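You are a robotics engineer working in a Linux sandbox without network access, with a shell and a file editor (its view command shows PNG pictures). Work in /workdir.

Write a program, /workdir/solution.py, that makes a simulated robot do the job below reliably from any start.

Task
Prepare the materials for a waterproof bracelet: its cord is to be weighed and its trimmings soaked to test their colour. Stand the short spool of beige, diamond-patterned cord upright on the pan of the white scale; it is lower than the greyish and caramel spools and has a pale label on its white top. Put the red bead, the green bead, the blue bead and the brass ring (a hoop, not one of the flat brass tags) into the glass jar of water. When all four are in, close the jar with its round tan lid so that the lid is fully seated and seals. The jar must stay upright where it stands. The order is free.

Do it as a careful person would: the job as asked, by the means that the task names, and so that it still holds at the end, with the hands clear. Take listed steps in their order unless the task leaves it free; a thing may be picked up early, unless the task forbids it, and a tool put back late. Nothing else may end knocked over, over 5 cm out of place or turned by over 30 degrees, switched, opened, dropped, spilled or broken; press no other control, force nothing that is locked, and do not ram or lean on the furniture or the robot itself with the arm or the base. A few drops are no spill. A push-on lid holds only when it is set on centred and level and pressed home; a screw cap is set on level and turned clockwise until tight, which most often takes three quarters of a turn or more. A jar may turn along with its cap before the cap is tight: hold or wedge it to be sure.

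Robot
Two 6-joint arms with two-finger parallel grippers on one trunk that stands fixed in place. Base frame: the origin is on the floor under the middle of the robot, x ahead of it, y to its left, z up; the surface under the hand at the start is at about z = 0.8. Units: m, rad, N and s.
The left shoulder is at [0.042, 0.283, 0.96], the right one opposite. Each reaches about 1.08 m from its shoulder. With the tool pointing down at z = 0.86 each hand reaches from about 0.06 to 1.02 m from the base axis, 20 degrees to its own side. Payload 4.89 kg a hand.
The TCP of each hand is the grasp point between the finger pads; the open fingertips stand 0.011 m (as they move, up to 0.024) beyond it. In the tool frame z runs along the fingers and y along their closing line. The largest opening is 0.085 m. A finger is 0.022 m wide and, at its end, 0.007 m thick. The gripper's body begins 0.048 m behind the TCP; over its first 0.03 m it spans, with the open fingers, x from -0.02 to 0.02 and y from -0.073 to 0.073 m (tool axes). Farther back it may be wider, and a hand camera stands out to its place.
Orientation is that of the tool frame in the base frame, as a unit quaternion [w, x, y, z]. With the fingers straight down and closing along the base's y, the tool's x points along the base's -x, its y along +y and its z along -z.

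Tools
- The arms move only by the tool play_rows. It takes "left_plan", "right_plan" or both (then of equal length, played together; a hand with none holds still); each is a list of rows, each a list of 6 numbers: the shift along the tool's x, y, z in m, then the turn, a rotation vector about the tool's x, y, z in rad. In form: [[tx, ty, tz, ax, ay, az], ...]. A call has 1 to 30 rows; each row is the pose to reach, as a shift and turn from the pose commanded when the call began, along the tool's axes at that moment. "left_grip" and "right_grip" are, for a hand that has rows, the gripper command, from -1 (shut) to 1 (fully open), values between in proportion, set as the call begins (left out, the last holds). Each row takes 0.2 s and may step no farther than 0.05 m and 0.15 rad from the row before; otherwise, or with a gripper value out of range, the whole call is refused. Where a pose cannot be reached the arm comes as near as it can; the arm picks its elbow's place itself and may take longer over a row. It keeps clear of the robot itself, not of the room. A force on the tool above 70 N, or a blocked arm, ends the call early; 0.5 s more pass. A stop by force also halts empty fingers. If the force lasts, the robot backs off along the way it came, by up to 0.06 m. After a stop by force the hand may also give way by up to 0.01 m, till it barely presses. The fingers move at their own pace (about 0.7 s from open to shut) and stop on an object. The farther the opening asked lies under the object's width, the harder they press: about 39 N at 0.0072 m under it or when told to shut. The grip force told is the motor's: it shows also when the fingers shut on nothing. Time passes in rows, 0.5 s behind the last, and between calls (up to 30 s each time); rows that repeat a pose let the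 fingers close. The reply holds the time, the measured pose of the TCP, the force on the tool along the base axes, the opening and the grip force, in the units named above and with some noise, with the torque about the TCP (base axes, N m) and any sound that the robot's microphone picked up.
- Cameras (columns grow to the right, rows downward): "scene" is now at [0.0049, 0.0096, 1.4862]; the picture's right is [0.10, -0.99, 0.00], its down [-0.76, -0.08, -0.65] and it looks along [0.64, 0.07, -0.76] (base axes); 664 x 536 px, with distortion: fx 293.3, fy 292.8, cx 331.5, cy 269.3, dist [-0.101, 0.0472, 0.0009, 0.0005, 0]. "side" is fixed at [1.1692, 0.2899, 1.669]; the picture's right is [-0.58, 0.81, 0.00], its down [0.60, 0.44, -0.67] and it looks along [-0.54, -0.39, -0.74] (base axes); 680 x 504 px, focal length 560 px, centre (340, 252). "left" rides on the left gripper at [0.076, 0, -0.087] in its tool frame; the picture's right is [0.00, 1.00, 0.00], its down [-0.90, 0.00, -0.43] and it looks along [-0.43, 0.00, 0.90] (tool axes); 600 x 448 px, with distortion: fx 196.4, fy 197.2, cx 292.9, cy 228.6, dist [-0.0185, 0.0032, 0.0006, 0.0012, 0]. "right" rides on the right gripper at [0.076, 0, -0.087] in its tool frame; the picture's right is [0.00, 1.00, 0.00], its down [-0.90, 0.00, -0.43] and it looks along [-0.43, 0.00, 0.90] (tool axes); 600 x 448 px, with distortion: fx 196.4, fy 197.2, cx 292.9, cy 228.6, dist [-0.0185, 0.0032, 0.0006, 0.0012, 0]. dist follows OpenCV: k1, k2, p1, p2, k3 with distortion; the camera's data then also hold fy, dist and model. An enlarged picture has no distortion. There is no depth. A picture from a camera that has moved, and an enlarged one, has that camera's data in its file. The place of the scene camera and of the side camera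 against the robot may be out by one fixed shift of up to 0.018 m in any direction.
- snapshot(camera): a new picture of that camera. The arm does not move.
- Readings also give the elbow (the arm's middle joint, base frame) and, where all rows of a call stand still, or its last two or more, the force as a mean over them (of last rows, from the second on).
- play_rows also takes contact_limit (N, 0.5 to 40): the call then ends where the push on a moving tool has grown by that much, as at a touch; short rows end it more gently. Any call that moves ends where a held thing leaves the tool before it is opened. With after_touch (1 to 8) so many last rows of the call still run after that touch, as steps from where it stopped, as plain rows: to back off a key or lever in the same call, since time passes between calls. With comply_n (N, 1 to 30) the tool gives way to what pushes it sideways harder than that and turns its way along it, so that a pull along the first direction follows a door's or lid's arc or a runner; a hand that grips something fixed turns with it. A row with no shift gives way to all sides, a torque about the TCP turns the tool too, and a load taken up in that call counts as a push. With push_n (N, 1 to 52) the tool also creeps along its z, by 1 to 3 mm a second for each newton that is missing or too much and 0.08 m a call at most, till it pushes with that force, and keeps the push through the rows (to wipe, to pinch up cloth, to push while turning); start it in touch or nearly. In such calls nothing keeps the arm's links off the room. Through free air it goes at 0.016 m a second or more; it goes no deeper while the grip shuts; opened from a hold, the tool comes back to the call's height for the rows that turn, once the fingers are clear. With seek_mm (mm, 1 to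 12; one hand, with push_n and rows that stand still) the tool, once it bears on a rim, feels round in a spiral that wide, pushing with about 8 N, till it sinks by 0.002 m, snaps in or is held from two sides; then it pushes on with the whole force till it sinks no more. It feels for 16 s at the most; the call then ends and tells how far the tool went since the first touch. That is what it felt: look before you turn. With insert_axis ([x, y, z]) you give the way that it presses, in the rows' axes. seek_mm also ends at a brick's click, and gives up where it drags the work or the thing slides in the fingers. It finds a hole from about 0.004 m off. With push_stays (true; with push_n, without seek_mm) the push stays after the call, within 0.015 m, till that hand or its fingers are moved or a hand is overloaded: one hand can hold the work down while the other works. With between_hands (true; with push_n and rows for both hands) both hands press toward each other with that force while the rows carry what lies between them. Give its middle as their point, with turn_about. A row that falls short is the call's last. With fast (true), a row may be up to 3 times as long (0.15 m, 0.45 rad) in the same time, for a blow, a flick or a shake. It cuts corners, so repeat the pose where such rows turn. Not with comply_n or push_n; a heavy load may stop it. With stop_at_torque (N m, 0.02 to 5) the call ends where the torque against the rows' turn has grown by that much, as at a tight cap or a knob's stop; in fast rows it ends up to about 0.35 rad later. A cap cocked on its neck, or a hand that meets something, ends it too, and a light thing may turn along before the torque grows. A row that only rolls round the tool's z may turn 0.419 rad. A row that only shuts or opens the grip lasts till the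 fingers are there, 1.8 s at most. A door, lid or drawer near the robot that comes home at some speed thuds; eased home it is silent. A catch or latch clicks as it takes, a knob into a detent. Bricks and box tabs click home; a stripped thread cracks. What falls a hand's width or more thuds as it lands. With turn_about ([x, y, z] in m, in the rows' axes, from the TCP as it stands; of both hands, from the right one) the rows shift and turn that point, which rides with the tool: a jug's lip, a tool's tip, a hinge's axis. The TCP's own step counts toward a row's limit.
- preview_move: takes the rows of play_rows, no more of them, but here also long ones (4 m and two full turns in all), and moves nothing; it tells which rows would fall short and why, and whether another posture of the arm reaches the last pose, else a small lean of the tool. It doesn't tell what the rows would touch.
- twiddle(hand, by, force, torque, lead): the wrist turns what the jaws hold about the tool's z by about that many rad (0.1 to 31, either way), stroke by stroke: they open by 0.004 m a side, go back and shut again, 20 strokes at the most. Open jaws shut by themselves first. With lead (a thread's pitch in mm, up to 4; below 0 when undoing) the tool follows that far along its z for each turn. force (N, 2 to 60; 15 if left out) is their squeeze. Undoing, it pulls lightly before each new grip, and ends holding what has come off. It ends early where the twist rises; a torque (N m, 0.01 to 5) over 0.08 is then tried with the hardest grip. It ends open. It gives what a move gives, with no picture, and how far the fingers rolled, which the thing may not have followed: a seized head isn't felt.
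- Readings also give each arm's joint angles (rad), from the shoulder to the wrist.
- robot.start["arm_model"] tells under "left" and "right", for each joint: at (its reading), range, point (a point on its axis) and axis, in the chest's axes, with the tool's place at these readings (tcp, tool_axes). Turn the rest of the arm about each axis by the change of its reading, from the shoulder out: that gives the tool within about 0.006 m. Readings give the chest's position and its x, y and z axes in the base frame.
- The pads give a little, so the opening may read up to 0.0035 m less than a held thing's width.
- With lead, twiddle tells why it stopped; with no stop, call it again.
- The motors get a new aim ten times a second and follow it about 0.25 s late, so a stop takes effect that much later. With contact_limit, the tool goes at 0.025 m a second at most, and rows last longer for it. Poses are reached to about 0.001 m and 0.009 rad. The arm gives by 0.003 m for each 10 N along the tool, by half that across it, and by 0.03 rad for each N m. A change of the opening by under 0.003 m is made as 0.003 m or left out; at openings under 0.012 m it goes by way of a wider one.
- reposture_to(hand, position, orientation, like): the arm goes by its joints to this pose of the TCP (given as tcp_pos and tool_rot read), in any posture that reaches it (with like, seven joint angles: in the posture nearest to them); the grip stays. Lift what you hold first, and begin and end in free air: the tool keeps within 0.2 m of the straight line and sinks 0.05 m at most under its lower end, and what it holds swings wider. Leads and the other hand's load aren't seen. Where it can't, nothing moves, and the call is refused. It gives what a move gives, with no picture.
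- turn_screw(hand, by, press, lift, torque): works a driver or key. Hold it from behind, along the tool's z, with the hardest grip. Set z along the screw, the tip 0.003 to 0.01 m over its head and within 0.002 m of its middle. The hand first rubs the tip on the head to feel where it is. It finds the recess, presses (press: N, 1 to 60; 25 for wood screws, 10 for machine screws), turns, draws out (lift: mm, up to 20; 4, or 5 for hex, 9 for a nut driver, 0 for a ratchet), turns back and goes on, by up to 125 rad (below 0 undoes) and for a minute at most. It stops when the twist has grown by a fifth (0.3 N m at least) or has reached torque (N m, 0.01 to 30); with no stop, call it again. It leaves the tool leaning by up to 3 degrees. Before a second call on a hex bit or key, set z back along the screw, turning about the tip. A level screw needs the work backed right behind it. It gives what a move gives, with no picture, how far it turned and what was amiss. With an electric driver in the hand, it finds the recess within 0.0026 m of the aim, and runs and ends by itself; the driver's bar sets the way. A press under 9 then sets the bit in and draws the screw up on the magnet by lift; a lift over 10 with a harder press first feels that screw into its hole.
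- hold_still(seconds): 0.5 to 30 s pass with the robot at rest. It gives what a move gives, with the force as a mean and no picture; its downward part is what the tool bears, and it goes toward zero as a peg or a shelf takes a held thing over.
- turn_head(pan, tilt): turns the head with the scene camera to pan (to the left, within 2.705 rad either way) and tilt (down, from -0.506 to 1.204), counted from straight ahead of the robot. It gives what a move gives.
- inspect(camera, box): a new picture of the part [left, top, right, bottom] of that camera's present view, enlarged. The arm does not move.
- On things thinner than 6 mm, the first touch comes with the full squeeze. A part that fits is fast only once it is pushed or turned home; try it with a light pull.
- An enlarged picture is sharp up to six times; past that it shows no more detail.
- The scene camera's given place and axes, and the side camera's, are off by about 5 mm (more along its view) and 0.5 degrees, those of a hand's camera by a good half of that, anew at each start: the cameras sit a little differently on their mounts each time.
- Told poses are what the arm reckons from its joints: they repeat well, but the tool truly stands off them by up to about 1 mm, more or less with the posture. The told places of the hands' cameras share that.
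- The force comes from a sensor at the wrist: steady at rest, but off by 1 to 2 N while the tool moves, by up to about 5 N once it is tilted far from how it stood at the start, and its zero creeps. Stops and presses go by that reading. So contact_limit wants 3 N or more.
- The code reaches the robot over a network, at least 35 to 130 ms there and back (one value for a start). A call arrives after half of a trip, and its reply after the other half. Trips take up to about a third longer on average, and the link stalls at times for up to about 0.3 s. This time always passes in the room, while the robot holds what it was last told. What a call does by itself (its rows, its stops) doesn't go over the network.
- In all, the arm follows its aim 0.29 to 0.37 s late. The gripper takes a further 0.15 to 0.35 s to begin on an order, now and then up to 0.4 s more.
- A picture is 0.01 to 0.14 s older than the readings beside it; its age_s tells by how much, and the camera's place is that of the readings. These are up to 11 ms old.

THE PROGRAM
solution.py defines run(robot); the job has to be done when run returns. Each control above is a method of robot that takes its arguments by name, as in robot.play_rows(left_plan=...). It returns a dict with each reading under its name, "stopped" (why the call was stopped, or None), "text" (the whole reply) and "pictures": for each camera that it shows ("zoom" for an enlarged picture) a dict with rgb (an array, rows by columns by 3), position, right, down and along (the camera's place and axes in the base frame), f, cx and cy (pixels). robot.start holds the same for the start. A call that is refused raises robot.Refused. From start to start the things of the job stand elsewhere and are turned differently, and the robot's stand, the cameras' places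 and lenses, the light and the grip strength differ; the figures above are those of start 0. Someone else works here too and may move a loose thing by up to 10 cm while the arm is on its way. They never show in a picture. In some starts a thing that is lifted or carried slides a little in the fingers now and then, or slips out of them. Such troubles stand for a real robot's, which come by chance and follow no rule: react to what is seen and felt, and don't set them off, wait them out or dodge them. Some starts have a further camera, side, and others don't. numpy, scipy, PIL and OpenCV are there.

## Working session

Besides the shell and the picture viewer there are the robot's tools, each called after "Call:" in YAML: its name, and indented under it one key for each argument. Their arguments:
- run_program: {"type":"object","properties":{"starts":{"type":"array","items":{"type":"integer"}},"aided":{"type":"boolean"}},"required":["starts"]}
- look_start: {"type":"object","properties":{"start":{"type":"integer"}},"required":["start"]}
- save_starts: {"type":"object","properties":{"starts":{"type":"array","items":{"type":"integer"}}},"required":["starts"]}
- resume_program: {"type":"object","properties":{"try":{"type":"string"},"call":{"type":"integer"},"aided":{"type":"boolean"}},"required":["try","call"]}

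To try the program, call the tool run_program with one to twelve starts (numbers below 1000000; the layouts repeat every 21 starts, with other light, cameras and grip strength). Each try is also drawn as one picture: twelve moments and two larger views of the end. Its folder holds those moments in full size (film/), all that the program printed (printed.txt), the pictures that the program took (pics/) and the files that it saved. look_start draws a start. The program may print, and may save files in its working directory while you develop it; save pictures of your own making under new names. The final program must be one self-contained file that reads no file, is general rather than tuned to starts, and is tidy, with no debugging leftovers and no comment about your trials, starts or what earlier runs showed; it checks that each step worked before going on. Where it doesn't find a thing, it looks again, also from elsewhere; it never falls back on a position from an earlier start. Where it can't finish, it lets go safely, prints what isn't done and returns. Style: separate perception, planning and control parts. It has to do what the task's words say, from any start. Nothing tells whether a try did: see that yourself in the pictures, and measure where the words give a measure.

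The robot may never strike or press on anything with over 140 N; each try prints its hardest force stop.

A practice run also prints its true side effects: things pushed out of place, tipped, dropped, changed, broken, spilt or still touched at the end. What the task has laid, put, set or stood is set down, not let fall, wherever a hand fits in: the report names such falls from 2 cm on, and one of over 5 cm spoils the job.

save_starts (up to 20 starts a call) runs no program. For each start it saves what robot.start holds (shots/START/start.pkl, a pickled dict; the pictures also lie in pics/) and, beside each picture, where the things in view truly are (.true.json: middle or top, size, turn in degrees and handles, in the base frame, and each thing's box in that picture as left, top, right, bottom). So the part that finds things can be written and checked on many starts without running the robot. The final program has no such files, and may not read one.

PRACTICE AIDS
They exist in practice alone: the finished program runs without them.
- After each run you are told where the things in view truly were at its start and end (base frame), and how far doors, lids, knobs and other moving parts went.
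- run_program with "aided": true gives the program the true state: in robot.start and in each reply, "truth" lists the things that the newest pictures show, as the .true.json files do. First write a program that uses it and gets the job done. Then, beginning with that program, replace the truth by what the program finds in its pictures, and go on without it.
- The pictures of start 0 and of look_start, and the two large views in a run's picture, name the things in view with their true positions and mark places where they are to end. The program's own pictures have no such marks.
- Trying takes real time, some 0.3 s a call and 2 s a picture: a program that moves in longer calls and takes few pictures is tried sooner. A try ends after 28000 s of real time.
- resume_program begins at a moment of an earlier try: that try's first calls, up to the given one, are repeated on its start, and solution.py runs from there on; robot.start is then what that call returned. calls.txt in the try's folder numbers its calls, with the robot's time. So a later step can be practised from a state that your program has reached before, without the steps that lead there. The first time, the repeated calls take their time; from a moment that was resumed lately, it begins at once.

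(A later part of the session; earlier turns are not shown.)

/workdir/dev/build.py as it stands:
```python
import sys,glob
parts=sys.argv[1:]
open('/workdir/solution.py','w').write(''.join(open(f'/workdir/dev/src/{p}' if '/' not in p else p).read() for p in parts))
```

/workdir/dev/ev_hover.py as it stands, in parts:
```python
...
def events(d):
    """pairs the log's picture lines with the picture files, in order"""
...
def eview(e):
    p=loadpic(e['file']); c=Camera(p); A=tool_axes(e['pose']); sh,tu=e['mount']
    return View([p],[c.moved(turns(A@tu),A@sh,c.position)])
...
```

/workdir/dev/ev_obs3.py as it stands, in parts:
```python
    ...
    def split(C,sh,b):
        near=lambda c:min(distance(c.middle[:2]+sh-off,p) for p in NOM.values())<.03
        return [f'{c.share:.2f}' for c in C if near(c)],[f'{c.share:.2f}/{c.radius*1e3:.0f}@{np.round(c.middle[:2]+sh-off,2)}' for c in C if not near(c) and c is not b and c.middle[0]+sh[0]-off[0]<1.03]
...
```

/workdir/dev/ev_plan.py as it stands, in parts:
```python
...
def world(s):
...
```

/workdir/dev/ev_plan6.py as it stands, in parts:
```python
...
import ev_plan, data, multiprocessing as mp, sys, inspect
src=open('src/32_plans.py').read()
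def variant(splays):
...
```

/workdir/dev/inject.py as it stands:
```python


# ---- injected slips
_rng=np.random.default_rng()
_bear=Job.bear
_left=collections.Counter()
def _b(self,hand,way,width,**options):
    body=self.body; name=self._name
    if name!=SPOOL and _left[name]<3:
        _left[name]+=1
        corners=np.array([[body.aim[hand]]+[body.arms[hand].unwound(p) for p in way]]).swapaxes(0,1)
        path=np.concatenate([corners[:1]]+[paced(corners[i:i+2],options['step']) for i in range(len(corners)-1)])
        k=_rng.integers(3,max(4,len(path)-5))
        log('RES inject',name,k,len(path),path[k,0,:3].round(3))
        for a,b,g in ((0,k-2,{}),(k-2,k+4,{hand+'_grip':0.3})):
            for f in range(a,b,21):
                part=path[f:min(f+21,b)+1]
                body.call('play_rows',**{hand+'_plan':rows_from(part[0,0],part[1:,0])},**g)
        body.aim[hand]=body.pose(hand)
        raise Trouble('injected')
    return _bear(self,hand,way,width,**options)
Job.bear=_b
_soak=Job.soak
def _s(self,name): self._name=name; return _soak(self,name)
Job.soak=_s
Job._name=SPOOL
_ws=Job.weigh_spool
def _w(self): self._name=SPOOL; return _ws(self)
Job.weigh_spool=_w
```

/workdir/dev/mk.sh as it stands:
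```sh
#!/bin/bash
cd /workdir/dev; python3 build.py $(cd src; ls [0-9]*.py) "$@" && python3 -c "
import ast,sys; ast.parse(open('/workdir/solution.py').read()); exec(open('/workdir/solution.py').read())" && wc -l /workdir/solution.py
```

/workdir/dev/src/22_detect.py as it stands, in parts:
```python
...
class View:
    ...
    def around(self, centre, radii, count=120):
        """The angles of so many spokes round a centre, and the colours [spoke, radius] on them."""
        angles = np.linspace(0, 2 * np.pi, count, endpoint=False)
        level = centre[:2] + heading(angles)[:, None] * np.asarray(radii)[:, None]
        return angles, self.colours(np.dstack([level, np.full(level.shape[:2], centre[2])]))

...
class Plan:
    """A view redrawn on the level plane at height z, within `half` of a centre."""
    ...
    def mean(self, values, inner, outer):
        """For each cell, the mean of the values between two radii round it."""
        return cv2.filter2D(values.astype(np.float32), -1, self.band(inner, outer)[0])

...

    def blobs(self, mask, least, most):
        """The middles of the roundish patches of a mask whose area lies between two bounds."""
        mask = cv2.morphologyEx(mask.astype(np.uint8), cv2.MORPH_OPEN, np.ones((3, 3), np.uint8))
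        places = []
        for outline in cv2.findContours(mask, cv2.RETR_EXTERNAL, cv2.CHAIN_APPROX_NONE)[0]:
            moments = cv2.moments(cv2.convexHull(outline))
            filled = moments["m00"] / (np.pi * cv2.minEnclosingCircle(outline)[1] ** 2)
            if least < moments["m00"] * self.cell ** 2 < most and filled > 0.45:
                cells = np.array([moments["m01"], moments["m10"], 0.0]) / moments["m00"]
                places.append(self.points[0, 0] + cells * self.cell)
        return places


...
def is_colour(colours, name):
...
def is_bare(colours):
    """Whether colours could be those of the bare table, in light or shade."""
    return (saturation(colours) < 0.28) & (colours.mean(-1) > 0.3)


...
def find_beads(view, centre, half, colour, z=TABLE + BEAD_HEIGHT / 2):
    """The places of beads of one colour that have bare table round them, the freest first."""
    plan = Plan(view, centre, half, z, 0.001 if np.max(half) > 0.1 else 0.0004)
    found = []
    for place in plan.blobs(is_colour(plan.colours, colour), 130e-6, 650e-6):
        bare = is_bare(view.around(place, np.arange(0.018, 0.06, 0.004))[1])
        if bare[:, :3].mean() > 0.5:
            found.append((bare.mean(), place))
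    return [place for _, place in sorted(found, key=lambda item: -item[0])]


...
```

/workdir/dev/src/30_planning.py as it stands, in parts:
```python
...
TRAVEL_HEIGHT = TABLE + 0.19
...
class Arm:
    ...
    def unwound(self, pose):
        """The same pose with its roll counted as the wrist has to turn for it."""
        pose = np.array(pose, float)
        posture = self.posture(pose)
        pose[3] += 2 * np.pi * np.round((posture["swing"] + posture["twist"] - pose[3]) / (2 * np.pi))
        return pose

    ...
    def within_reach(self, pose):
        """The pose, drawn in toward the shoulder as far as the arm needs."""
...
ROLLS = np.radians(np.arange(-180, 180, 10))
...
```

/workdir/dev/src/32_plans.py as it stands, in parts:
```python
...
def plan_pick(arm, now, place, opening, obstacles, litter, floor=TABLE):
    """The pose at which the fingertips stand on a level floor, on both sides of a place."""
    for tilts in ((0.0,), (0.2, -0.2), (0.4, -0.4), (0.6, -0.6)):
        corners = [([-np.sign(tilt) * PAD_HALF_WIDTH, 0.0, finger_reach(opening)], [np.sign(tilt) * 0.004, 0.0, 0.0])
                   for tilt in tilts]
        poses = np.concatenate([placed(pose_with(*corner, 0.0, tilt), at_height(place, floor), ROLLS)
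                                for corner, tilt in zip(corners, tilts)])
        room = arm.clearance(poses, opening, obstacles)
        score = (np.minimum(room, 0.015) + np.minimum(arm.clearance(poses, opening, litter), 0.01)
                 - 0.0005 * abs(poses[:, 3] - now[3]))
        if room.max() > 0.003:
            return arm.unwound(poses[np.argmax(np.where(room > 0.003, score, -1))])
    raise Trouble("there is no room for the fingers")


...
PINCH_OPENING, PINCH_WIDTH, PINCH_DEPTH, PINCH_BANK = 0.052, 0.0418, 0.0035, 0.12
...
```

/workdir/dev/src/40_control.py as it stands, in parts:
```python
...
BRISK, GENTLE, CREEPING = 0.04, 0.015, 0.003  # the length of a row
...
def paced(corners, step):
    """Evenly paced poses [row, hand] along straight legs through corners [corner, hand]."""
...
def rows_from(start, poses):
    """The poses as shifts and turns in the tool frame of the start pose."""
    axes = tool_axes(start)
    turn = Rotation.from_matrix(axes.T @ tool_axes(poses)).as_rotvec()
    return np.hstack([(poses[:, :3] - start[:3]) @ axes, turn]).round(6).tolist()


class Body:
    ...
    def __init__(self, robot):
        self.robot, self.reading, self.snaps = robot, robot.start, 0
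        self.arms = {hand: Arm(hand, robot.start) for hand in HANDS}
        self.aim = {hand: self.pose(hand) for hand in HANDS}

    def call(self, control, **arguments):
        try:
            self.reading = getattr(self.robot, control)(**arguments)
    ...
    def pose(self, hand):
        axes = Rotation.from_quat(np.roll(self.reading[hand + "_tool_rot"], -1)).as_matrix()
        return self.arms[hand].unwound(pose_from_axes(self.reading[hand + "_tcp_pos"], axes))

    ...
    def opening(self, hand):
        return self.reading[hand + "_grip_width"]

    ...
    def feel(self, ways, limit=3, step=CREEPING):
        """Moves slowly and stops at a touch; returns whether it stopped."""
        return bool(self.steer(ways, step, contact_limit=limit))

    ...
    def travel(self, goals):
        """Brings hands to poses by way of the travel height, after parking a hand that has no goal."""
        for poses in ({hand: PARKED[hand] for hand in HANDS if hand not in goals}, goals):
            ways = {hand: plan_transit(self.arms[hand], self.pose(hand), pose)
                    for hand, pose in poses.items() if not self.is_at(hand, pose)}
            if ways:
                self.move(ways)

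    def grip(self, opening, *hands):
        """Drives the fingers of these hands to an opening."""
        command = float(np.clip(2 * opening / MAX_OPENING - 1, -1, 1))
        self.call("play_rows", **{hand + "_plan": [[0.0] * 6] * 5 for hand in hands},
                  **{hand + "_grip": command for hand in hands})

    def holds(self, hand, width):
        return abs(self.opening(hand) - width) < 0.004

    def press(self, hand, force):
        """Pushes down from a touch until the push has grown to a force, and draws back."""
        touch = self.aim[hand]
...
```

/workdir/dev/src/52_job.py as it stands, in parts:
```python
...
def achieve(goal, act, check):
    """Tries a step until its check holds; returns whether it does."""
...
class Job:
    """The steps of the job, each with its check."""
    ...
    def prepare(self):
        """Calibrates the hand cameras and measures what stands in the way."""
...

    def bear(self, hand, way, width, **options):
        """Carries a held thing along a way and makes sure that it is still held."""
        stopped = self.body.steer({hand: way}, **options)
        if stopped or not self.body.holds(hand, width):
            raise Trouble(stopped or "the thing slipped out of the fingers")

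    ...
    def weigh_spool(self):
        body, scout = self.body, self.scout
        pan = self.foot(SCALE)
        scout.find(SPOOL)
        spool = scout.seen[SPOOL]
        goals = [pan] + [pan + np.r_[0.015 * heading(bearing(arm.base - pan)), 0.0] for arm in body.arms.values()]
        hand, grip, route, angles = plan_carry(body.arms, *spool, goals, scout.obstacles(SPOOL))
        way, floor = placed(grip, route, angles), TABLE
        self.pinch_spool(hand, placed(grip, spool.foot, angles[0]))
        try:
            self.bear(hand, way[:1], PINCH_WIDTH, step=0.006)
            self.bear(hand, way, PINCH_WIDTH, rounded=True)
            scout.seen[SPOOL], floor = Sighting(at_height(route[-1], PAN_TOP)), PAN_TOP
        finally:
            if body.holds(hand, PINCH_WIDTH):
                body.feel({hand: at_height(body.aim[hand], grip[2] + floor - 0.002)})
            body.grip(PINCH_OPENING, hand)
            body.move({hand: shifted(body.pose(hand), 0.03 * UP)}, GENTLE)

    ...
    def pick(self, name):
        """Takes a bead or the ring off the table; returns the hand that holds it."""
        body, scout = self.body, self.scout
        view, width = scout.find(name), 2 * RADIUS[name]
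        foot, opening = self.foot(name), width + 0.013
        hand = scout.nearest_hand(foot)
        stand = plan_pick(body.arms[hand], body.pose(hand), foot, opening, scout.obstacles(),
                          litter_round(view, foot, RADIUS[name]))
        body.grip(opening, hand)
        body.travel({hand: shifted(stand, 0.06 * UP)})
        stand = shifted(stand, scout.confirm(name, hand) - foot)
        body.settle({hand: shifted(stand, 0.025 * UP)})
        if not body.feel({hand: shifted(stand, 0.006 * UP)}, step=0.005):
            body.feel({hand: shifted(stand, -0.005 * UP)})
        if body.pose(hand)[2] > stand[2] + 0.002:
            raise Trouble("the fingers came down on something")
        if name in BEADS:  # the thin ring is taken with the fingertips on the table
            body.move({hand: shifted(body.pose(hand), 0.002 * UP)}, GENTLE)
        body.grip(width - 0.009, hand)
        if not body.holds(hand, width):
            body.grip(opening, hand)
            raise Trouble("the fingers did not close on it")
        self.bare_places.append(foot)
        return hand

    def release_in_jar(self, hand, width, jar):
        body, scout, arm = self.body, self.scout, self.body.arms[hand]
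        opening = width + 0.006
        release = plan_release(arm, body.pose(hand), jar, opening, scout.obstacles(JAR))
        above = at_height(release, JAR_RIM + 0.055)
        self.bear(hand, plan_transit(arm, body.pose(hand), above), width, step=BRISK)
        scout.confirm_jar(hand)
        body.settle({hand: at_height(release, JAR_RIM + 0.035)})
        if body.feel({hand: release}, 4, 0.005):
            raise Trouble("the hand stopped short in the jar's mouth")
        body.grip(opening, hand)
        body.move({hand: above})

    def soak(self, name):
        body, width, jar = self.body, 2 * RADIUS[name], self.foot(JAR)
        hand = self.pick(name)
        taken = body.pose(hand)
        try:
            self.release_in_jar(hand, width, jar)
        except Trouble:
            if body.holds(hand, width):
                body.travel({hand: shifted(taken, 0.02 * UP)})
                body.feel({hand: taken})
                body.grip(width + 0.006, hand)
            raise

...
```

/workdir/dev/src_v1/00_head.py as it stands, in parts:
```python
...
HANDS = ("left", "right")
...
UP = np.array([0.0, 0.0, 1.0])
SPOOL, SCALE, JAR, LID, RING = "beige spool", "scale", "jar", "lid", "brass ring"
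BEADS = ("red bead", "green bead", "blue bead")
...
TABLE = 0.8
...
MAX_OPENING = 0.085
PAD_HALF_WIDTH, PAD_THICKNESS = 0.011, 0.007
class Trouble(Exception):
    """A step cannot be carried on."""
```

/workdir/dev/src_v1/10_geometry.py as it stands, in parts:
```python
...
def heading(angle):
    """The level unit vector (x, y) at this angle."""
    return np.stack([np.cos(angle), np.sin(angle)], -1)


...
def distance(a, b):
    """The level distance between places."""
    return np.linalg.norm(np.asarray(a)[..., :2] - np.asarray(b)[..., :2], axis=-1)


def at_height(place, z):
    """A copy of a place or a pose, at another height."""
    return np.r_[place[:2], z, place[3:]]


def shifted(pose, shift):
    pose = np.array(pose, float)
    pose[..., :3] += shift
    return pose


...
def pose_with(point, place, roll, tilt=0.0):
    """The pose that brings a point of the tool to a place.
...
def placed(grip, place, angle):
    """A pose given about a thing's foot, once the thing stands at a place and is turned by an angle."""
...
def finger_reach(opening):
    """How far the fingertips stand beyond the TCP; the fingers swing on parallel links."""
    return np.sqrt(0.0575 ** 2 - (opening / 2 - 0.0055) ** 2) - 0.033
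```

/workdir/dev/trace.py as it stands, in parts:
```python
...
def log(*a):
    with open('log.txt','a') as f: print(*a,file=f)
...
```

Call:
run_program:
  starts: [126,128,131,134,138,140]
  aided: true

```text
start 126: the program ran to its end; ended at 1157 s after 647 calls; force stops 0; side effects: none; picture: runs/026_start126/film.png
truly, at the start (base frame, m): beige diamond cord spool middle [0.932, 0.063, 0.843], turned 60.0 degrees; scale pan top [0.878, -0.325, 0.844], turned -90.0 degrees; red bead middle [0.643, 0.202, 0.808], turned 12.0 degrees; glass storage jar middle [0.802, -0.097, 0.857], turned -65.0 degrees; green bead middle [0.591, 0.26, 0.808], turned -47.0 degrees; blue bead middle [0.586, -0.125, 0.808], turned -160.0 degrees; brass lead ring middle [0.499, -0.134, 0.802], turned 22.0 degrees; lid middle [0.6, -0.23, 0.813], turned -90.0 degrees; pink camouflage cord spool middle [0.778, 0.168, 0.859], turned -63.0 degrees; white cord spool middle [0.797, 0.316, 0.856], turned -90.0 degrees; scale's ON key middle [0.763, -0.335, 0.838], slid to -0.0 (shut 0.0, open 0.004); scale's ZERO key middle [0.763, -0.363, 0.838], slid to -0.0 (shut 0.0, open 0.004); scale's gram and metre key middle [0.763, -0.391, 0.838], slid to -0.0 (shut 0.0, open 0.004)
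truly, at the end (base frame, m): beige diamond cord spool middle [0.88, -0.323, 0.887], turned 41.0 degrees; scale pan top [0.878, -0.325, 0.844], turned -90.0 degrees; red bead middle [0.79, -0.076, 0.858], turned -141.0 degrees; glass storage jar middle [0.802, -0.097, 0.857], turned -65.0 degrees; green bead middle [0.644, -0.764, 0.81], turned 83.0 degrees; blue bead middle [0.815, -0.131, 0.858], turned 151.0 degrees; brass lead ring middle [0.802, -0.096, 0.807], turned 174.0 degrees; sealer's switch middle [0.782, -0.604, 0.858], slid to 0.0 (shut 0.0, open 0.016)
truly, parts that move: scale's ON key slides from 0 (shut) to 4 (open) mm: -0 at the start, -0 to -0 on the way, -0 at the end; scale's ZERO key slides from 0 (shut) to 4 (open) mm: -0 at the start, -0 to -0 on the way, -0 at the end; scale's gram and metre key slides from 0 (shut) to 4 (open) mm: -0 at the start, -0 to -0 on the way, -0 at the end; sealer's switch slides from 0 (shut) to 16 (open) mm: 0 at the start, 0 to 0 on the way, 0 at the end; scale pan slides from -2 (shut) to 8 (open) mm: -0 at the start, -0 to 0.4 on the way, 0.4 at the end; sealer's wire guard turns from 0 (shut) to 105 (open) degrees: -0 at the start, -0 to -0 on the way, -0 at the end; jig's thumb screw turns from 0 (shut) to 90 (open) degrees: 0 at the start, 0 to 0 on the way, 0 at the end; jig's sliding post slides from 0 (shut) to 80 (open) mm: 0 at the start, 0 to 0 on the way, 0 at the end
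brass ring in the jar: injected
brass ring in the jar: injected
brass ring in the jar: injected
red bead in the jar: injected
red bead in the jar: injected
red bead in the jar: injected
green bead in the jar: injected
green bead in the jar: injected
green bead in the jar: the green bead is nowhere to be seen
green bead in the jar: the green bead is nowhere to be seen
green bead in the jar: the green bead is nowhere to be seen
green bead in the jar: the green bead is nowhere to be seen
green bead in the jar: the green bead is nowhere to be seen
green bead in the jar: the green bead is nowhere to be seen
blue bead in the jar: injected
blue bead in the jar: injected
blue bead in the jar: injected
Not done: green bead in the jar, jar closed

start 128: the program ran to its end; ended at 1509 s after 830 calls; force stops 0; side effects: red bead on the floor; green bead on the floor; picture: runs/026_start128/film.png
truly, at the start (base frame, m): beige diamond cord spool middle [0.922, 0.085, 0.843], turned -82.0 degrees; scale pan top [0.878, -0.325, 0.844], turned -90.0 degrees; red bead middle [0.518, 0.247, 0.808], turned 68.0 degrees; glass storage jar middle [0.566, -0.106, 0.857], turned -96.0 degrees; green bead middle [0.547, 0.069, 0.808], turned 98.0 degrees; blue bead middle [0.543, 0.166, 0.808], turned -20.0 degrees; brass lead ring middle [0.676, 0.072, 0.802], turned -65.0 degrees; lid middle [0.6, -0.23, 0.813], turned -90.0 degrees; pink camouflage cord spool middle [0.778, 0.168, 0.859], turned -63.0 degrees; scale's ON key middle [0.763, -0.335, 0.838], slid to -0.0 (shut 0.0, open 0.004); white cord spool middle [0.797, 0.316, 0.856], turned -90.0 degrees; scale's ZERO key middle [0.763, -0.363, 0.838], slid to -0.0 (shut 0.0, open 0.004); scale's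 gram and metre key middle [0.763, -0.391, 0.838], slid to -0.0 (shut 0.0, open 0.004)
truly, at the end (base frame, m): beige diamond cord spool middle [0.878, -0.325, 0.887], turned -81.0 degrees; scale pan top [0.878, -0.325, 0.844], turned -90.0 degrees; red bead middle [0.305, 0.065, 0.01], turned 65.0 degrees; glass storage jar middle [0.566, -0.106, 0.857], turned -96.0 degrees; green bead middle [0.271, -0.063, 0.008], turned 62.0 degrees; blue bead middle [0.566, -0.105, 0.858], turned 83.0 degrees; brass lead ring middle [0.566, -0.106, 0.807], turned 77.0 degrees; sealer's switch middle [0.782, -0.604, 0.858], slid to 0.0 (shut 0.0, open 0.016)
truly, parts that move: scale's ON key slides from 0 (shut) to 4 (open) mm: -0 at the start, -0 to -0 on the way, -0 at the end; scale's ZERO key slides from 0 (shut) to 4 (open) mm: -0 at the start, -0 to -0 on the way, -0 at the end; scale's gram and metre key slides from 0 (shut) to 4 (open) mm: -0 at the start, -0 to -0 on the way, -0 at the end; sealer's switch slides from 0 (shut) to 16 (open) mm: 0 at the start, 0 to 0 on the way, 0 at the end; scale pan slides from -2 (shut) to 8 (open) mm: -0 at the start, -0 to 0.4 on the way, 0.4 at the end; sealer's wire guard turns from 0 (shut) to 105 (open) degrees: -0 at the start, -0 to -0 on the way, -0 at the end; jig's thumb screw turns from 0 (shut) to 90 (open) degrees: 0 at the start, 0 to 0 on the way, 0 at the end; jig's sliding post slides from 0 (shut) to 80 (open) mm: 0 at the start, 0 to 0 on the way, 0 at the end
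brass ring in the jar: injected
brass ring in the jar: injected
brass ring in the jar: injected
red bead in the jar: injected
red bead in the jar: injected
red bead in the jar: injected
red bead in the jar: the red bead is nowhere to be seen
red bead in the jar: the red bead is nowhere to be seen
red bead in the jar: the red bead is nowhere to be seen
red bead in the jar: the red bead is nowhere to be seen
red bead in the jar: the red bead is nowhere to be seen
green bead in the jar: injected
green bead in the jar: injected
green bead in the jar: injected
green bead in the jar: the green bead is nowhere to be seen
green bead in the jar: the green bead is nowhere to be seen
green bead in the jar: the green bead is nowhere to be seen
green bead in the jar: the green bead is nowhere to be seen
green bead in the jar: the green bead is nowhere to be seen
blue bead in the jar: injected
blue bead in the jar: injected
blue bead in the jar: injected
Not done: red bead in the jar, green bead in the jar, jar closed

start 131: the program ran to its end; ended at 959 s after 550 calls; force stops 0; side effects: none; picture: runs/026_start131/film.png
truly, at the start (base frame, m): beige diamond cord spool middle [0.876, 0.111, 0.843], turned 0.0 degrees; scale pan top [0.828, -0.275, 0.844], turned -90.0 degrees; red bead middle [0.555, 0.296, 0.808], turned 11.0 degrees; glass storage jar middle [0.604, -0.032, 0.857], turned 155.0 degrees; green bead middle [0.614, 0.295, 0.808], turned -49.0 degrees; blue bead middle [0.403, -0.12, 0.808], turned -18.0 degrees; brass lead ring middle [0.396, 0.056, 0.802], turned 120.0 degrees; pink camouflage cord spool middle [0.728, 0.218, 0.859], turned -63.0 degrees; white cord spool middle [0.747, 0.366, 0.856], turned -90.0 degrees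; lid middle [0.55, -0.18, 0.813], turned -90.0 degrees; scale's ON key middle [0.713, -0.285, 0.838], slid to -0.0 (shut 0.0, open 0.004)
truly, at the end (base frame, m): beige diamond cord spool middle [0.833, -0.275, 0.887], turned -5.0 degrees; scale pan top [0.828, -0.275, 0.844], turned -90.0 degrees; red bead middle [0.649, 0.116, 0.81], turned 0.0 degrees; glass storage jar middle [0.604, -0.032, 0.857], turned 155.0 degrees; green bead middle [0.609, -0.043, 0.858], turned 12.0 degrees; blue bead middle [0.59, 0.001, 0.858], turned -91.0 degrees; brass lead ring middle [0.604, -0.032, 0.807], turned 120.0 degrees; sealer's switch middle [0.732, -0.554, 0.858], slid to 0.0 (shut 0.0, open 0.016); press lever middle [0.83, -0.805, 1.07], turned to -0.0 degrees (shut 0.0, open 72.0); sealer's wire guard middle [0.797, -0.525, 0.882], turned to -0.0 degrees (shut 0.0, open 105.0); press ram middle [0.795, -0.77, 0.93], slid to 0.0 (shut -0.001, open 0.024)
truly, parts that move: scale's ON key slides from 0 (shut) to 4 (open) mm: -0 at the start, -0 to -0 on the way, -0 at the end; sealer's switch slides from 0 (shut) to 16 (open) mm: 0 at the start, 0 to 0 on the way, 0 at the end; press lever turns from 0 (shut) to 72 (open) degrees: -0 at the start, -0 to -0 on the way, -0 at the end; sealer's wire guard turns from 0 (shut) to 105 (open) degrees: -0 at the start, -0 to -0 on the way, -0 at the end; press ram slides from -1 (shut) to 24 (open) mm: 0 at the start, 0 to 0 on the way, 0 at the end; scale's ZERO key slides from 0 (shut) to 4 (open) mm: -0 at the start, -0 to -0 on the way, -0 at the end; scale's gram and metre key slides from 0 (shut) to 4 (open) mm: -0 at the start, -0 to -0 on the way, -0 at the end; scale pan slides from -2 (shut) to 8 (open) mm: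 -0 at the start, -0 to 0.4 on the way, 0.4 at the end
spool on the scale: stopped in row 6 (left hand): the held thing left the tool; the commanded pose is now the measured one
brass ring in the jar: injected
brass ring in the jar: injected
brass ring in the jar: injected
red bead in the jar: injected
red bead in the jar: the fingers did not close on it
red bead in the jar: the fingers did not close on it
red bead in the jar: the fingers did not close on it
red bead in the jar: the fingers did not close on it
red bead in the jar: the fingers did not close on it
red bead in the jar: the fingers did not close on it
red bead in the jar: the fingers did not close on it
green bead in the jar: injected
green bead in the jar: injected
green bead in the jar: injected
blue bead in the jar: the fingers did not close on it
blue bead in the jar: injected
blue bead in the jar: injected
blue bead in the jar: injected
blue bead in the jar: there is no room for the fingers
Not done: red bead in the jar, jar closed

start 134: the program ran to its end; ended at 818 s after 448 calls; force stops 1, the hardest at 70 N; side effects: red bead on the floor; picture: runs/026_start134/film.png
truly, at the start (base frame, m): beige diamond cord spool middle [0.869, 0.179, 0.845], turned -77.0 degrees; scale pan top [0.828, -0.225, 0.844], turned -90.0 degrees; red bead middle [0.476, 0.471, 0.808], turned 127.0 degrees; glass storage jar middle [0.584, -0.001, 0.857], turned -93.0 degrees; green bead middle [0.554, 0.459, 0.808], turned 151.0 degrees; blue bead middle [0.504, 0.229, 0.808], turned -113.0 degrees; brass lead ring middle [0.419, 0.225, 0.802], turned -104.0 degrees; pink camouflage cord spool middle [0.728, 0.268, 0.859], turned -63.0 degrees; lid middle [0.55, -0.13,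 0.813], turned -90.0 degrees; white cord spool middle [0.747, 0.416, 0.856], turned -90.0 degrees
truly, at the end (base frame, m): beige diamond cord spool middle [0.83, -0.225, 0.887], turned -68.0 degrees; scale pan top [0.828, -0.225, 0.844], turned -90.0 degrees; red bead middle [0.274, 0.431, 0.01], turned -109.0 degrees; glass storage jar middle [0.584, -0.001, 0.857], turned -93.0 degrees; green bead middle [0.585, -0.013, 0.858], turned -141.0 degrees; blue bead middle [0.582, 0.022, 0.857], turned -140.0 degrees; brass lead ring middle [0.578, 0.003, 0.807], turned -72.0 degrees; press lever middle [0.83, -0.755, 1.07], turned to -0.0 degrees (shut 0.0, open 72.0); sealer's switch middle [0.732, -0.504, 0.858], slid to 0.0 (shut 0.0, open 0.016); press ram middle [0.795, -0.72, 0.93], slid to 0.0 (shut -0.001, open 0.024); sealer's wire guard middle [0.797, -0.475, 0.882], turned to -0.0 degrees (shut 0.0, open 105.0); white cord spool middle [0.747, 0.416, 0.856], turned -90.0 degrees
truly, parts that move: press lever turns from 0 (shut) to 72 (open) degrees: -0 at the start, -0 to -0 on the way, -0 at the end; sealer's switch slides from 0 (shut) to 16 (open) mm: 0 at the start, 0 to 0 on the way, 0 at the end; press ram slides from -1 (shut) to 24 (open) mm: 0 at the start, 0 to 0 on the way, 0 at the end; sealer's wire guard turns from 0 (shut) to 105 (open) degrees: -0 at the start, -0 to -0 on the way, -0 at the end; scale's ON key slides from 0 (shut) to 4 (open) mm: -0 at the start, -0 to -0 on the way, -0 at the end; scale's ZERO key slides from 0 (shut) to 4 (open) mm: -0 at the start, -0 to -0 on the way, -0 at the end; scale's gram and metre key slides from 0 (shut) to 4 (open) mm: -0 at the start, -0 to -0 on the way, -0 at the end; scale pan slides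 from -2 (shut) to 8 (open) mm: -0 at the start, -0 to 0.5 on the way, 0.4 at the end
brass ring in the jar: injected
brass ring in the jar: injected
brass ring in the jar: injected
brass ring in the jar: stopped in row 15 (left hand): the held thing left the tool; the commanded pose is now the measured one
red bead in the jar: injected
red bead in the jar: injected
red bead in the jar: injected
red bead in the jar: the red bead is no longer where it was
red bead in the jar: the red bead is no longer where it was
red bead in the jar: the red bead is no longer where it was
red bead in the jar: stopped in row 4 (right hand): the force on the tool passed its limit at 70 N (the readings are from after the stop); the commanded pose is now the measured one
red bead in the jar: the red bead is no longer where it was
green bead in the jar: injected
green bead in the jar: injected
green bead in the jar: injected
blue bead in the jar: injected
blue bead in the jar: injected
blue bead in the jar: injected
Not done: red bead in the jar, jar closed

start 138: the program ran to its end; ended at 906 s after 487 calls; force stops 4, the hardest at 83 N; side effects: none; picture: runs/026_start138/film.png
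truly, at the start (base frame, m): beige diamond cord spool middle [0.971, 0.259, 0.843], turned -81.0 degrees; scale pan top [0.928, -0.175, 0.844], turned -90.0 degrees; red bead middle [0.785, 0.107, 0.808], turned 51.0 degrees; glass storage jar middle [0.896, 0.137, 0.857], turned 91.0 degrees; green bead middle [0.768, 0.488, 0.808], turned -50.0 degrees; blue bead middle [0.611, 0.185, 0.808], turned 159.0 degrees; brass lead ring middle [0.511, 0.093, 0.802], turned -53.0 degrees; pink camouflage cord spool middle [0.828, 0.318, 0.859], turned -63.0 degrees; white cord spool middle [0.847, 0.466, 0.856], turned -90.0 degrees; lid middle [0.65, -0.08, 0.813], turned -90.0 degrees
truly, at the end (base frame, m): beige diamond cord spool middle [0.93, -0.173, 0.887], turned -111.0 degrees; scale pan top [0.928, -0.175, 0.844], turned -90.0 degrees; red bead middle [0.858, -0.524, 0.81], turned 53.0 degrees; glass storage jar middle [0.896, 0.137, 0.857], turned 91.0 degrees; green bead middle [0.873, 0.153, 0.858], turned -20.0 degrees; blue bead middle [0.923, 0.118, 0.857], turned 123.0 degrees; brass lead ring middle [0.895, 0.138, 0.807], turned -49.0 degrees
truly, parts that move: scale's ON key slides from 0 (shut) to 4 (open) mm: -0 at the start, -0 to -0 on the way, -0 at the end; scale's ZERO key slides from 0 (shut) to 4 (open) mm: -0 at the start, -0 to -0 on the way, -0 at the end; scale's gram and metre key slides from 0 (shut) to 4 (open) mm: -0 at the start, -0 to -0 on the way, -0 at the end; scale pan slides from -2 (shut) to 8 (open) mm: -0 at the start, -0 to 0.5 on the way, 0.4 at the end; sealer's wire guard turns from 0 (shut) to 105 (open) degrees: -0 at the start, -0 to -0 on the way, -0 at the end; sealer's switch slides from 0 (shut)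 to 16 (open) mm: 0 at the start, 0 to 0 on the way, 0 at the end; jig's thumb screw turns from 0 (shut) to 90 (open) degrees: 0 at the start, 0 to 0 on the way, 0 at the end; jig's sliding post slides from 0 (shut) to 80 (open) mm: 0 at the start, 0 to 0 on the way, 0 at the end
brass ring in the jar: injected
brass ring in the jar: injected
brass ring in the jar: injected
red bead in the jar: injected
red bead in the jar: injected
red bead in the jar: injected
red bead in the jar: the thing slipped out of the fingers
red bead in the jar: stopped in row 14 (right hand): the force on the tool passed its limit at 70 N (the readings are from after the stop); the commanded pose is now the measured one
red bead in the jar: stopped in row 14 (right hand): the force on the tool passed its limit at 83 N (the readings are from after the stop); the commanded pose is now the measured one
red bead in the jar: stopped in row 14 (right hand): the force on the tool passed its limit at 83 N (the readings are from after the stop); the commanded pose is now the measured one
red bead in the jar: stopped in row 14 (right hand): the force on the tool passed its limit at 70 N (the readings are from after the stop); the commanded pose is now the measured one
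green bead in the jar: injected
green bead in the jar: injected
green bead in the jar: injected
blue bead in the jar: injected
blue bead in the jar: injected
blue bead in the jar: injected
Not done: red bead in the jar, jar closed

start 140: the program ran to its end; ended at 800 s after 411 calls; force stops 0; side effects: none; picture: runs/026_start140/film.png
truly, at the start (base frame, m): beige diamond cord spool middle [0.867, 0.055, 0.843], turned 14.0 degrees; scale pan top [0.828, -0.325, 0.844], turned -90.0 degrees; red bead middle [0.38, 0.066, 0.808], turned 134.0 degrees; glass storage jar middle [0.571, -0.091, 0.857], turned 104.0 degrees; green bead middle [0.45, 0.21, 0.808], turned -127.0 degrees; blue bead middle [0.512, 0.221, 0.808], turned 67.0 degrees; brass lead ring middle [0.676, -0.179, 0.802], turned 39.0 degrees; lid middle [0.55, -0.23, 0.813], turned -90.0 degrees; scale's ON key middle [0.713, -0.335, 0.838], slid to -0.0 (shut 0.0, open 0.004)
truly, at the end (base frame, m): beige diamond cord spool middle [0.829, -0.326, 0.887], turned 15.0 degrees; scale pan top [0.828, -0.325, 0.844], turned -90.0 degrees; red bead middle [0.567, -0.1, 0.857], turned 1.0 degrees; glass storage jar middle [0.571, -0.091, 0.857], turned 104.0 degrees; green bead middle [0.729, 0.115, 0.81], turned 115.0 degrees; blue bead middle [0.584, -0.058, 0.858], turned 47.0 degrees; brass lead ring middle [0.571, -0.091, 0.807], turned 106.0 degrees; sealer's switch middle [0.732, -0.604, 0.858], slid to 0.0 (shut 0.0, open 0.016); sealer's wire guard middle [0.797, -0.575, 0.882], turned to -0.0 degrees (shut 0.0, open 105.0); scale's gram and metre key middle [0.713, -0.391, 0.838], slid to -0.0 (shut 0.0, open 0.004)
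truly, parts that move: scale's ON key slides from 0 (shut) to 4 (open) mm: -0 at the start, -0 to -0 on the way, -0 at the end; sealer's switch slides from 0 (shut) to 16 (open) mm: 0 at the start, 0 to 0 on the way, 0 at the end; sealer's wire guard turns from 0 (shut) to 105 (open) degrees: -0 at the start, -0 to -0 on the way, -0 at the end; scale's gram and metre key slides from 0 (shut) to 4 (open) mm: -0 at the start, -0 to -0 on the way, -0 at the end; scale's ZERO key slides from 0 (shut) to 4 (open) mm: -0 at the start, -0 to -0 on the way, -0 at the end; scale pan slides from -2 (shut) to 8 (open) mm: -0 at the start, -0 to 0.4 on the way, 0.4 at the end; jig's thumb screw turns from 0 (shut) to 90 (open) degrees: 0 at the start, 0 to 0 on the way, 0 at the end; jig's sliding post slides from 0 (shut) to 80 (open) mm: 0 at the start, 0 to 0 on the way, 0 at the end
brass ring in the jar: injected
brass ring in the jar: injected
brass ring in the jar: injected
red bead in the jar: injected
red bead in the jar: injected
red bead in the jar: injected
green bead in the jar: injected
green bead in the jar: there is no room for the fingers
green bead in the jar: there is no room for the fingers
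green bead in the jar: there is no room for the fingers
green bead in the jar: there is no room for the fingers
green bead in the jar: there is no room for the fingers
green bead in the jar: there is no room for the fingers
green bead in the jar: there is no room for the fingers
blue bead in the jar: injected
blue bead in the jar: injected
blue bead in the jar: injected
Not done: green bead in the jar, jar closed
```

```bash
cd /workdir/runs; awk '/RES inject red/{c++} c>=3' 026_start134/log.txt | grep "spot(red\|!!\|passed its" | cut -c1-175 | head -24; echo; grep "spot(red" 026_start138/log.txt | tail -4 | cut -c1-130; grep "passed its" 026_start138/log.txt | head -1 | cut -c1-130;  grep -B8 "no room" 026_start131/log.txt | grep "spot(" | cut -c1-130;  grep -B12 "did not close" 026_start131/log.txt | grep "grip=-0.7" | cut -c1-130
```

```text
!! soak: injected
   spot(red bead, left, [0.4993, 0.4672, 0.8], 0.1200) -> (View, None)
   spot(red bead, right, [0.9317, -0.5424, 0.8], 0.1200) -> (View, ([0.8192, -0.5479, 0.8], 0.0000))
   spot(red bead, right, [0.8192, -0.5479, 0.8], 0.0300) -> (View, ([0.8163, -0.5488, 0.8], 0.0000))
   spot(red bead, right, [0.8163, -0.5488, 0.8], 0.0300) -> (View, None)
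!! soak: the red bead is no longer where it was
   spot(red bead, right, [0.8163, -0.5488, 0.8], 0.1200) -> (View, ([0.8081, -0.5479, 0.8], 0.0000))
   spot(red bead, right, [0.8081, -0.5479, 0.8], 0.0300) -> (View, ([0.8159, -0.5487, 0.8], 0.0000))
   spot(red bead, right, [0.8159, -0.5487, 0.8], 0.0300) -> (View, None)
!! soak: the red bead is no longer where it was
   spot(red bead, right, [0.8159, -0.5487, 0.8], 0.1200) -> (View, ([0.8229, -0.5477, 0.8], 0.0000))
   spot(red bead, right, [0.8229, -0.5477, 0.8], 0.0300) -> (View, ([0.8159, -0.5491, 0.8], 0.0000))
   spot(red bead, right, [0.8159, -0.5491, 0.8], 0.0300) -> (View, None)
!! soak: the red bead is no longer where it was
   spot(red bead, right, [0.8159, -0.5491, 0.8], 0.1200) -> (View, None)
   spot(red bead, right, [0.9316, -0.5424, 0.8], 0.1200) -> (View, ([0.8265, -0.5487, 0.8], 0.0000))
   spot(red bead, right, [0.8265, -0.5487, 0.8], 0.0300) -> (View, ([0.8159, -0.5488, 0.8], 0.0000))
   spot(red bead, right, [0.8159, -0.5488, 0.8], 0.0300) -> (View, ([0.8158, -0.5513, 0.8], 0.0000))
      #263 t=480.7 play  r4:[0.8168,-0.5507,0.8496,1.568,0.0057,0.0056] F[0.1,-2.2,4.1] w0.0843 stops so far: 1, the hardest at 70 N | stopped in row 4 (right hand): the force
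!! soak: stopped in row 4 (right hand): the force on the tool passed its limit at 70 N (the readings are from after the stop); the commanded pose is now the measured one
   spot(red bead, right, [0.8159, -0.5488, 0.8], 0.1200) -> (View, ([0.8079, -0.548, 0.8], 0.0000))
   spot(red bead, right, [0.8079, -0.548, 0.8], 0.0300) -> (View, ([0.8158, -0.5487, 0.8], 0.0000))
   spot(red bead, right, [0.8158, -0.5487, 0.8], 0.0300) -> (View, None)
!! soak: the red bead is no longer where it was

   spot(red bead, right, [0.8782, -0.4269, 0.8], 0.1200) -> (View, ([0.8786, -0.4247, 0.8], 0.0000))
   spot(red bead, right, [0.8786, -0.4247, 0.8], 0.0300) -> (View, ([0.8784, -0.4249, 0.8], 0.0000))
   spot(red bead, right, [0.8784, -0.4249, 0.8], 0.1200) -> (View, ([0.8785, -0.426, 0.8], 0.0000))
   spot(red bead, right, [0.8785, -0.426, 0.8], 0.0300) -> (View, ([0.8783, -0.426, 0.8], 0.0000))
      #252 t=461.5 play  r14:[0.8824,-0.4382,0.9307,-2.4393,-0.0063,-0.0002] F[-1.1,0.4,4.1] w0.0336 stops so far: 1, the hardest 
   spot(blue bead, right, [0.6817, -0.1079, 0.8], 0.1200) -> (View, ([0.5891, -0.225, 0.8], 0.0000))
   spot(blue bead, right, [0.5891, -0.225, 0.8], 0.0300) -> (View, ([0.5897, -0.2246, 0.8], 0.0000))
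      #226 t=409.5 play left_grip=-0.74 l5:[0.6491,0.113,0.8255,0.002,0.004,0.0] F[-0.3,0.0,0.0] w0.016 
      #244 t=444.2 play left_grip=-0.74 l5:[0.6505,0.1135,0.8255,0.002,-0.002,0.004] F[-0.3,0.5,0.0] w0.016 
      #263 t=479.6 play left_grip=-0.74 l5:[0.6505,0.1147,0.8259,0.002,0.006,-0.008] F[-0.2,0.3,-0.2] w0.016 
      #282 t=515.0 play left_grip=-0.74 l5:[0.65,0.1141,0.8256,0.0,0.002,-0.004] F[-0.1,0.3,-0.4] w0.016 
      #300 t=549.5 play left_grip=-0.74 l5:[0.6503,0.1146,0.8256,-0.0,0.0,0.004] F[-0.2,0.3,0.0] w0.016 
      #319 t=584.6 play left_grip=-0.74 l5:[0.6499,0.1159,0.8255,0.0,0.002,-0.006] F[-0.2,0.0,0.2] w0.016 
      #338 t=620.0 play left_grip=-0.74 l5:[0.6497,0.116,0.8256,-0.0,0.0,0.002] F[-0.2,-0.1,0.0] w0.016 
      #448 t=814.7 play right_grip=-0.74 r5:[0.4028,-0.1198,0.8252,0.002,-0.002,-0.002] F[0.8,-0.3,0.6] w0.0111 
```

```bash
cd /workdir/dev; cat > ev_bead.py <<'E'
from ev_hover import *
import multiprocessing as mp
def one(d):
    out=[]
    for e in events(d):
        if e['name'] in BEADS and 'None' not in e['result']:
            v=eview(e); f=np.array(json.loads(re.search(r'\[.*?\]',e['result'])[0]))
            plan=Plan(v,f,0.03,TABLE+0.008,0.0004); m=is_colour(plan.colours,e['name'].split()[0])
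            m=cv2.morphologyEx(m.astype(np.uint8),cv2.MORPH_OPEN,np.ones((3,3),np.uint8))
            C=cv2.findContours(m,cv2.RETR_EXTERNAL,cv2.CHAIN_APPROX_NONE)[0]
            if not C: continue
            c=max(C,key=cv2.contourArea); A=cv2.contourArea(cv2.convexHull(c)); R=cv2.minEnclosingCircle(c)[1]
            bare=is_bare(v.around(at_height(f,.808),np.arange(0.018,0.06,0.004))[1])
            out.append((e['file'][19:],e['name'],e['margin'],round(e['pose'][2],2),round(A*.16),round(A/np.pi/R**2,2),round(bare[:,:3].mean(),2),round(bare.mean(),2),f[1]<-.4))
    return out
if __name__=='__main__':
    R=sum(mp.Pool(2).map(one,sorted(glob.glob('/workdir/runs/02[146]_*'))),[])
    pickle=__import__('pickle'); pickle.dump(R,open('/tmp/beads.pkl','wb'))
    for false in (False,True):
        r=np.array([x[4:8] for x in R if x[8]==false]); print(false,len(r)); print(np.percentile(r,[0,1,5,50,95,99,100],axis=0).T.round(2))
    print([x[0] for x in R if x[8]][::8])
E
python3 ev_bead.py
```

```text
False 427
[[178.   240.6  256.3  282.   320.   344.   380.  ]
 [  0.64   0.71   0.8    0.91   0.96   0.97   0.97]
 [  0.62   0.65   0.81   1.     1.     1.     1.  ]
 [  0.44   0.5    0.64   0.81   1.     1.     1.  ]]
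True 19
[[1.55000e+02 1.55180e+02 1.55900e+02 1.21200e+03 1.29320e+03 1.29464e+03
  1.29500e+03]
 [3.50000e-01 3.60000e-01 3.90000e-01 4.00000e-01 6.50000e-01 6.70000e-01
  6.80000e-01]
 [5.10000e-01 5.10000e-01 5.10000e-01 5.20000e-01 6.10000e-01 6.20000e-01
  6.20000e-01]
 [2.90000e-01 3.10000e-01 4.10000e-01 5.00000e-01 6.30000e-01 6.40000e-01
  6.40000e-01]]
['tart134/pics/254_zoom.png', 'tart134/pics/300_zoom.png', 'tart138/pics/311_zoom.png']
```

```bash
cd /workdir/dev && python3 - <<'E'
def rep(p,a,b,n=1):
    s=open(p).read(); assert s.count(a)==n,(p,a,s.count(a)); open(p,'w').write(s.replace(a,b))
P='src/22_detect.py'
rep(P,'''    def blobs(self, mask, least, most):''','''    def blobs(self, mask, least, most, roundness=0.45):''')
rep(P,"and filled > 0.45:","and filled > roundness:")
rep(P,'''    plan = Plan(view, centre, half, z, 0.001 if np.max(half) > 0.1 else 0.0004)
    found = []
    for place in plan.blobs(is_colour(plan.colours, colour), 130e-6, 650e-6):
''','''    cell, least, roundness = (0.001, 130e-6, 0.45) if np.max(half) > 0.1 else (0.0004, 165e-6, 0.6)
    plan, found = Plan(view, centre, half, z, cell), []
    for place in plan.blobs(is_colour(plan.colours, colour), least, 650e-6, roundness):
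''')
P='src/32_plans.py'
rep(P,'''    """The pose at which the fingertips stand on a level floor, on both sides of a place."""
    for tilts in ((0.0,), (0.2, -0.2), (0.4, -0.4), (0.6, -0.6)):
        corners = [([-np.sign(tilt) * PAD_HALF_WIDTH, 0.0, finger_reach(opening)], [np.sign(tilt) * 0.004, 0.0, 0.0])
                   for tilt in tilts]
        poses = np.concatenate([placed(pose_with(*corner, 0.0, tilt), at_height(place, floor), ROLLS)
                                for corner, tilt in zip(corners, tilts)])
''','''    """The pose at which the fingertips stand on a level floor, on both sides of a place.

    Where room is short the hand tilts; its lowest corner then stands `back` from the place.
    """
    for slant, back in ((0.0, PAD_HALF_WIDTH), (0.2, 0.004), (0.4, 0.004), (0.4, 0.013), (0.6, 0.011)):
        grips = [pose_with([-sign * PAD_HALF_WIDTH, 0.0, finger_reach(opening)], [sign * back, 0.0, 0.0], 0.0, sign * slant)
                 for sign in (1, -1)]
        poses = np.concatenate([placed(grip, at_height(place, floor), ROLLS) for grip in grips])
''')
P='src/40_control.py'
rep(P,'''        self.aim = {hand: self.pose(hand) for hand in HANDS}

    def call''','''        self.aim = {hand: self.pose(hand) for hand in HANDS}
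        self.asked = dict.fromkeys(HANDS, MAX_OPENING)

    def call''')
rep(P,'''                  **{hand + "_grip": command for hand in hands})

    def holds(self, hand, width):
        return abs(self.opening(hand) - width) < 0.004
''','''                  **{hand + "_grip": command for hand in hands})
        self.asked.update(dict.fromkeys(hands, opening))

    def holds(self, hand):
        """Whether something keeps the fingers from the opening asked."""
        return self.opening(hand) > self.asked[hand] + 0.003
''')
P='src/52_job.py'
rep(P,"def bear(self, hand, way, width, **options):","def bear(self, hand, way, **options):")
rep(P,"if stopped or not self.body.holds(hand, width):","if stopped or not self.body.holds(hand):")
rep(P,"self.bear(hand, way[:1], PINCH_WIDTH, step=0.006)","self.bear(hand, way[:1], step=0.006)")
rep(P,"self.bear(hand, way, PINCH_WIDTH, rounded=True)","self.bear(hand, way, rounded=True)")
rep(P,"body.holds(hand, PINCH_WIDTH)","body.holds(hand)")
rep(P,'''        body.travel({hand: shifted(stand, 0.06 * UP)})
''','''        body.travel({hand: body.arms[hand].within_reach(at_height(stand, TRAVEL_HEIGHT))})
        if body.feel({hand: shifted(stand, 0.06 * UP)}, 8, 0.01):
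            raise Trouble("the hand met something on its way down")
''')
rep(P,'''        if not body.holds(hand, width):
            body.grip(opening, hand)''','''        if not body.holds(hand) or body.opening(hand) > width + 0.004:
            body.grip(opening, hand)''')
rep(P,"body.pose(hand), above), width, step=BRISK)","body.pose(hand), above), step=BRISK)")
rep(P,'''            if body.holds(hand, width):
                body.travel''','''            if body.holds(hand):
                body.travel''')
rep('inject.py','def _b(self,hand,way,width,**options):','def _b(self,hand,way,**options):')
rep('inject.py','return _bear(self,hand,way,width,**options)','return _bear(self,hand,way,**options)')
rep('inject.py',"        body.aim[hand]=body.pose(hand)\n","        body.aim[hand]=body.pose(hand); body.asked[hand]=.055\n")
E
cat > /tmp/t.py <<'E'
import sys; sys.path.insert(0,'/workdir/dev')
from ev_plan import *
arms,P,fix,yaw=world(14)
obs=fix+[(*P[JAR][:2],.05,.914),(*P['lid'][:2],.05,.825)]
for c,r in (((.728,.168),.049),(P[JAR][:2],.05),(P['lid'][:2],.05)):
  for gap in (.0,.004):
    o=''
    for a in np.radians(np.arange(0,360,30)):
        p=np.r_[c+(r+.01+gap)*heading(a),.8]; h=min(HANDS,key=lambda h:distance(p,arms[h].base))
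        try: q=plan_pick(arms[h],np.zeros(6),p,.033,obs,[]); o+=f' {np.hypot(*q[4:]):.1f}'
        except Trouble: o+='  X '
    print(gap,o)
p=np.r_[.5,.1,.8]; print(plan_pick(arms['left'],np.zeros(6),p,.033,obs,[]).round(4), plan_pick(arms['left'],np.zeros(6),p,0,obs,[],.93).round(4))
E
python3 /tmp/t.py; awk 'length>120{print FILENAME": "FNR": "$0}' src/*.py
```

```text
0.0  0.4  X   X   X   X  0.4 0.4 0.4 0.4 0.4 0.4 0.4
0.004  0.4  X   X   X   X  0.4 0.4 0.4 0.4 0.4 0.4 0.4
0.0  0.4 0.4 0.4 0.4 0.4 0.4 0.4 0.4  X  0.4 0.4 0.4
0.004  0.4 0.4 0.4 0.4 0.4 0.4 0.4 0.4  X  0.4 0.4 0.4
0.0  0.2 0.6  X   X  0.2 0.2 0.2 0.2 0.2 0.2 0.2 0.2
0.004  0.0 0.2  X   X  0.2 0.0 0.0 0.0 0.0 0.0 0.0 0.0
[0.5    0.1    0.8234 0.     0.     0.    ] [0.5    0.1    0.9542 0.     0.     0.    ]
src/32_plans.py: 14:         grips = [pose_with([-sign * PAD_HALF_WIDTH, 0.0, finger_reach(opening)], [sign * back, 0.0, 0.0], 0.0, sign * slant)
```

```bash
cd /workdir/dev && python3 - <<'E'
def rep(p,a,b,n=1):
    s=open(p).read(); assert s.count(a)==n,(p,a,s.count(a)); open(p,'w').write(s.replace(a,b))
rep('src/32_plans.py','''        grips = [pose_with([-sign * PAD_HALF_WIDTH, 0.0, finger_reach(opening)], [sign * back, 0.0, 0.0], 0.0, sign * slant)
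                 for sign in (1, -1)]
''','''        grips = [pose_with([-way * PAD_HALF_WIDTH, 0.0, finger_reach(opening)], [way * back, 0.0, 0.0], 0.0, way * slant)
                 for way in (1, -1)]
'''.replace("[way * back, 0.0, 0.0], 0.0, way * slant)\n                 for","[way * back, 0.0, 0.0],\n                           0.0, way * slant) for"))
E
cat > inject2.py <<'E'


# ---- injected spool slips
_rng=np.random.default_rng()
_bear=Job.bear
_left=[0]
def _b(self,hand,way,**options):
    body=self.body
    if len(way)>1 and _left[0]<4:
        _left[0]+=1
        corners=np.array([[body.aim[hand]]+[body.arms[hand].unwound(p) for p in way]]).swapaxes(0,1)
        path=np.concatenate([corners[:1],paced(corners,GENTLE)])
        k=_rng.integers(3,max(4,len(path)-4))
        log('RES inject',k,len(path),path[k,0,:3].round(3))
        for a,b,g in ((0,k-2,{}),(k-2,k+2,{hand+'_grip':0.22})):
            for f in range(a,b,21):
                part=path[f:min(f+21,b)+1]
                body.call('play_rows',**{hand+'_plan':rows_from(part[0,0],part[1:,0])},**g)
        body.aim[hand]=body.pose(hand); body.asked[hand]=.052
        raise Trouble('injected')
    return _bear(self,hand,way,**options)
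Job.bear=_b
def run(robot):
    job=Job(robot); job.prepare(); print(achieve('s',job.weigh_spool,job.spool_is_on_pan))
E
./mk.sh /workdir/dev/trace.py /workdir/dev/inject2.py
```

```text
1508 /workdir/solution.py
```

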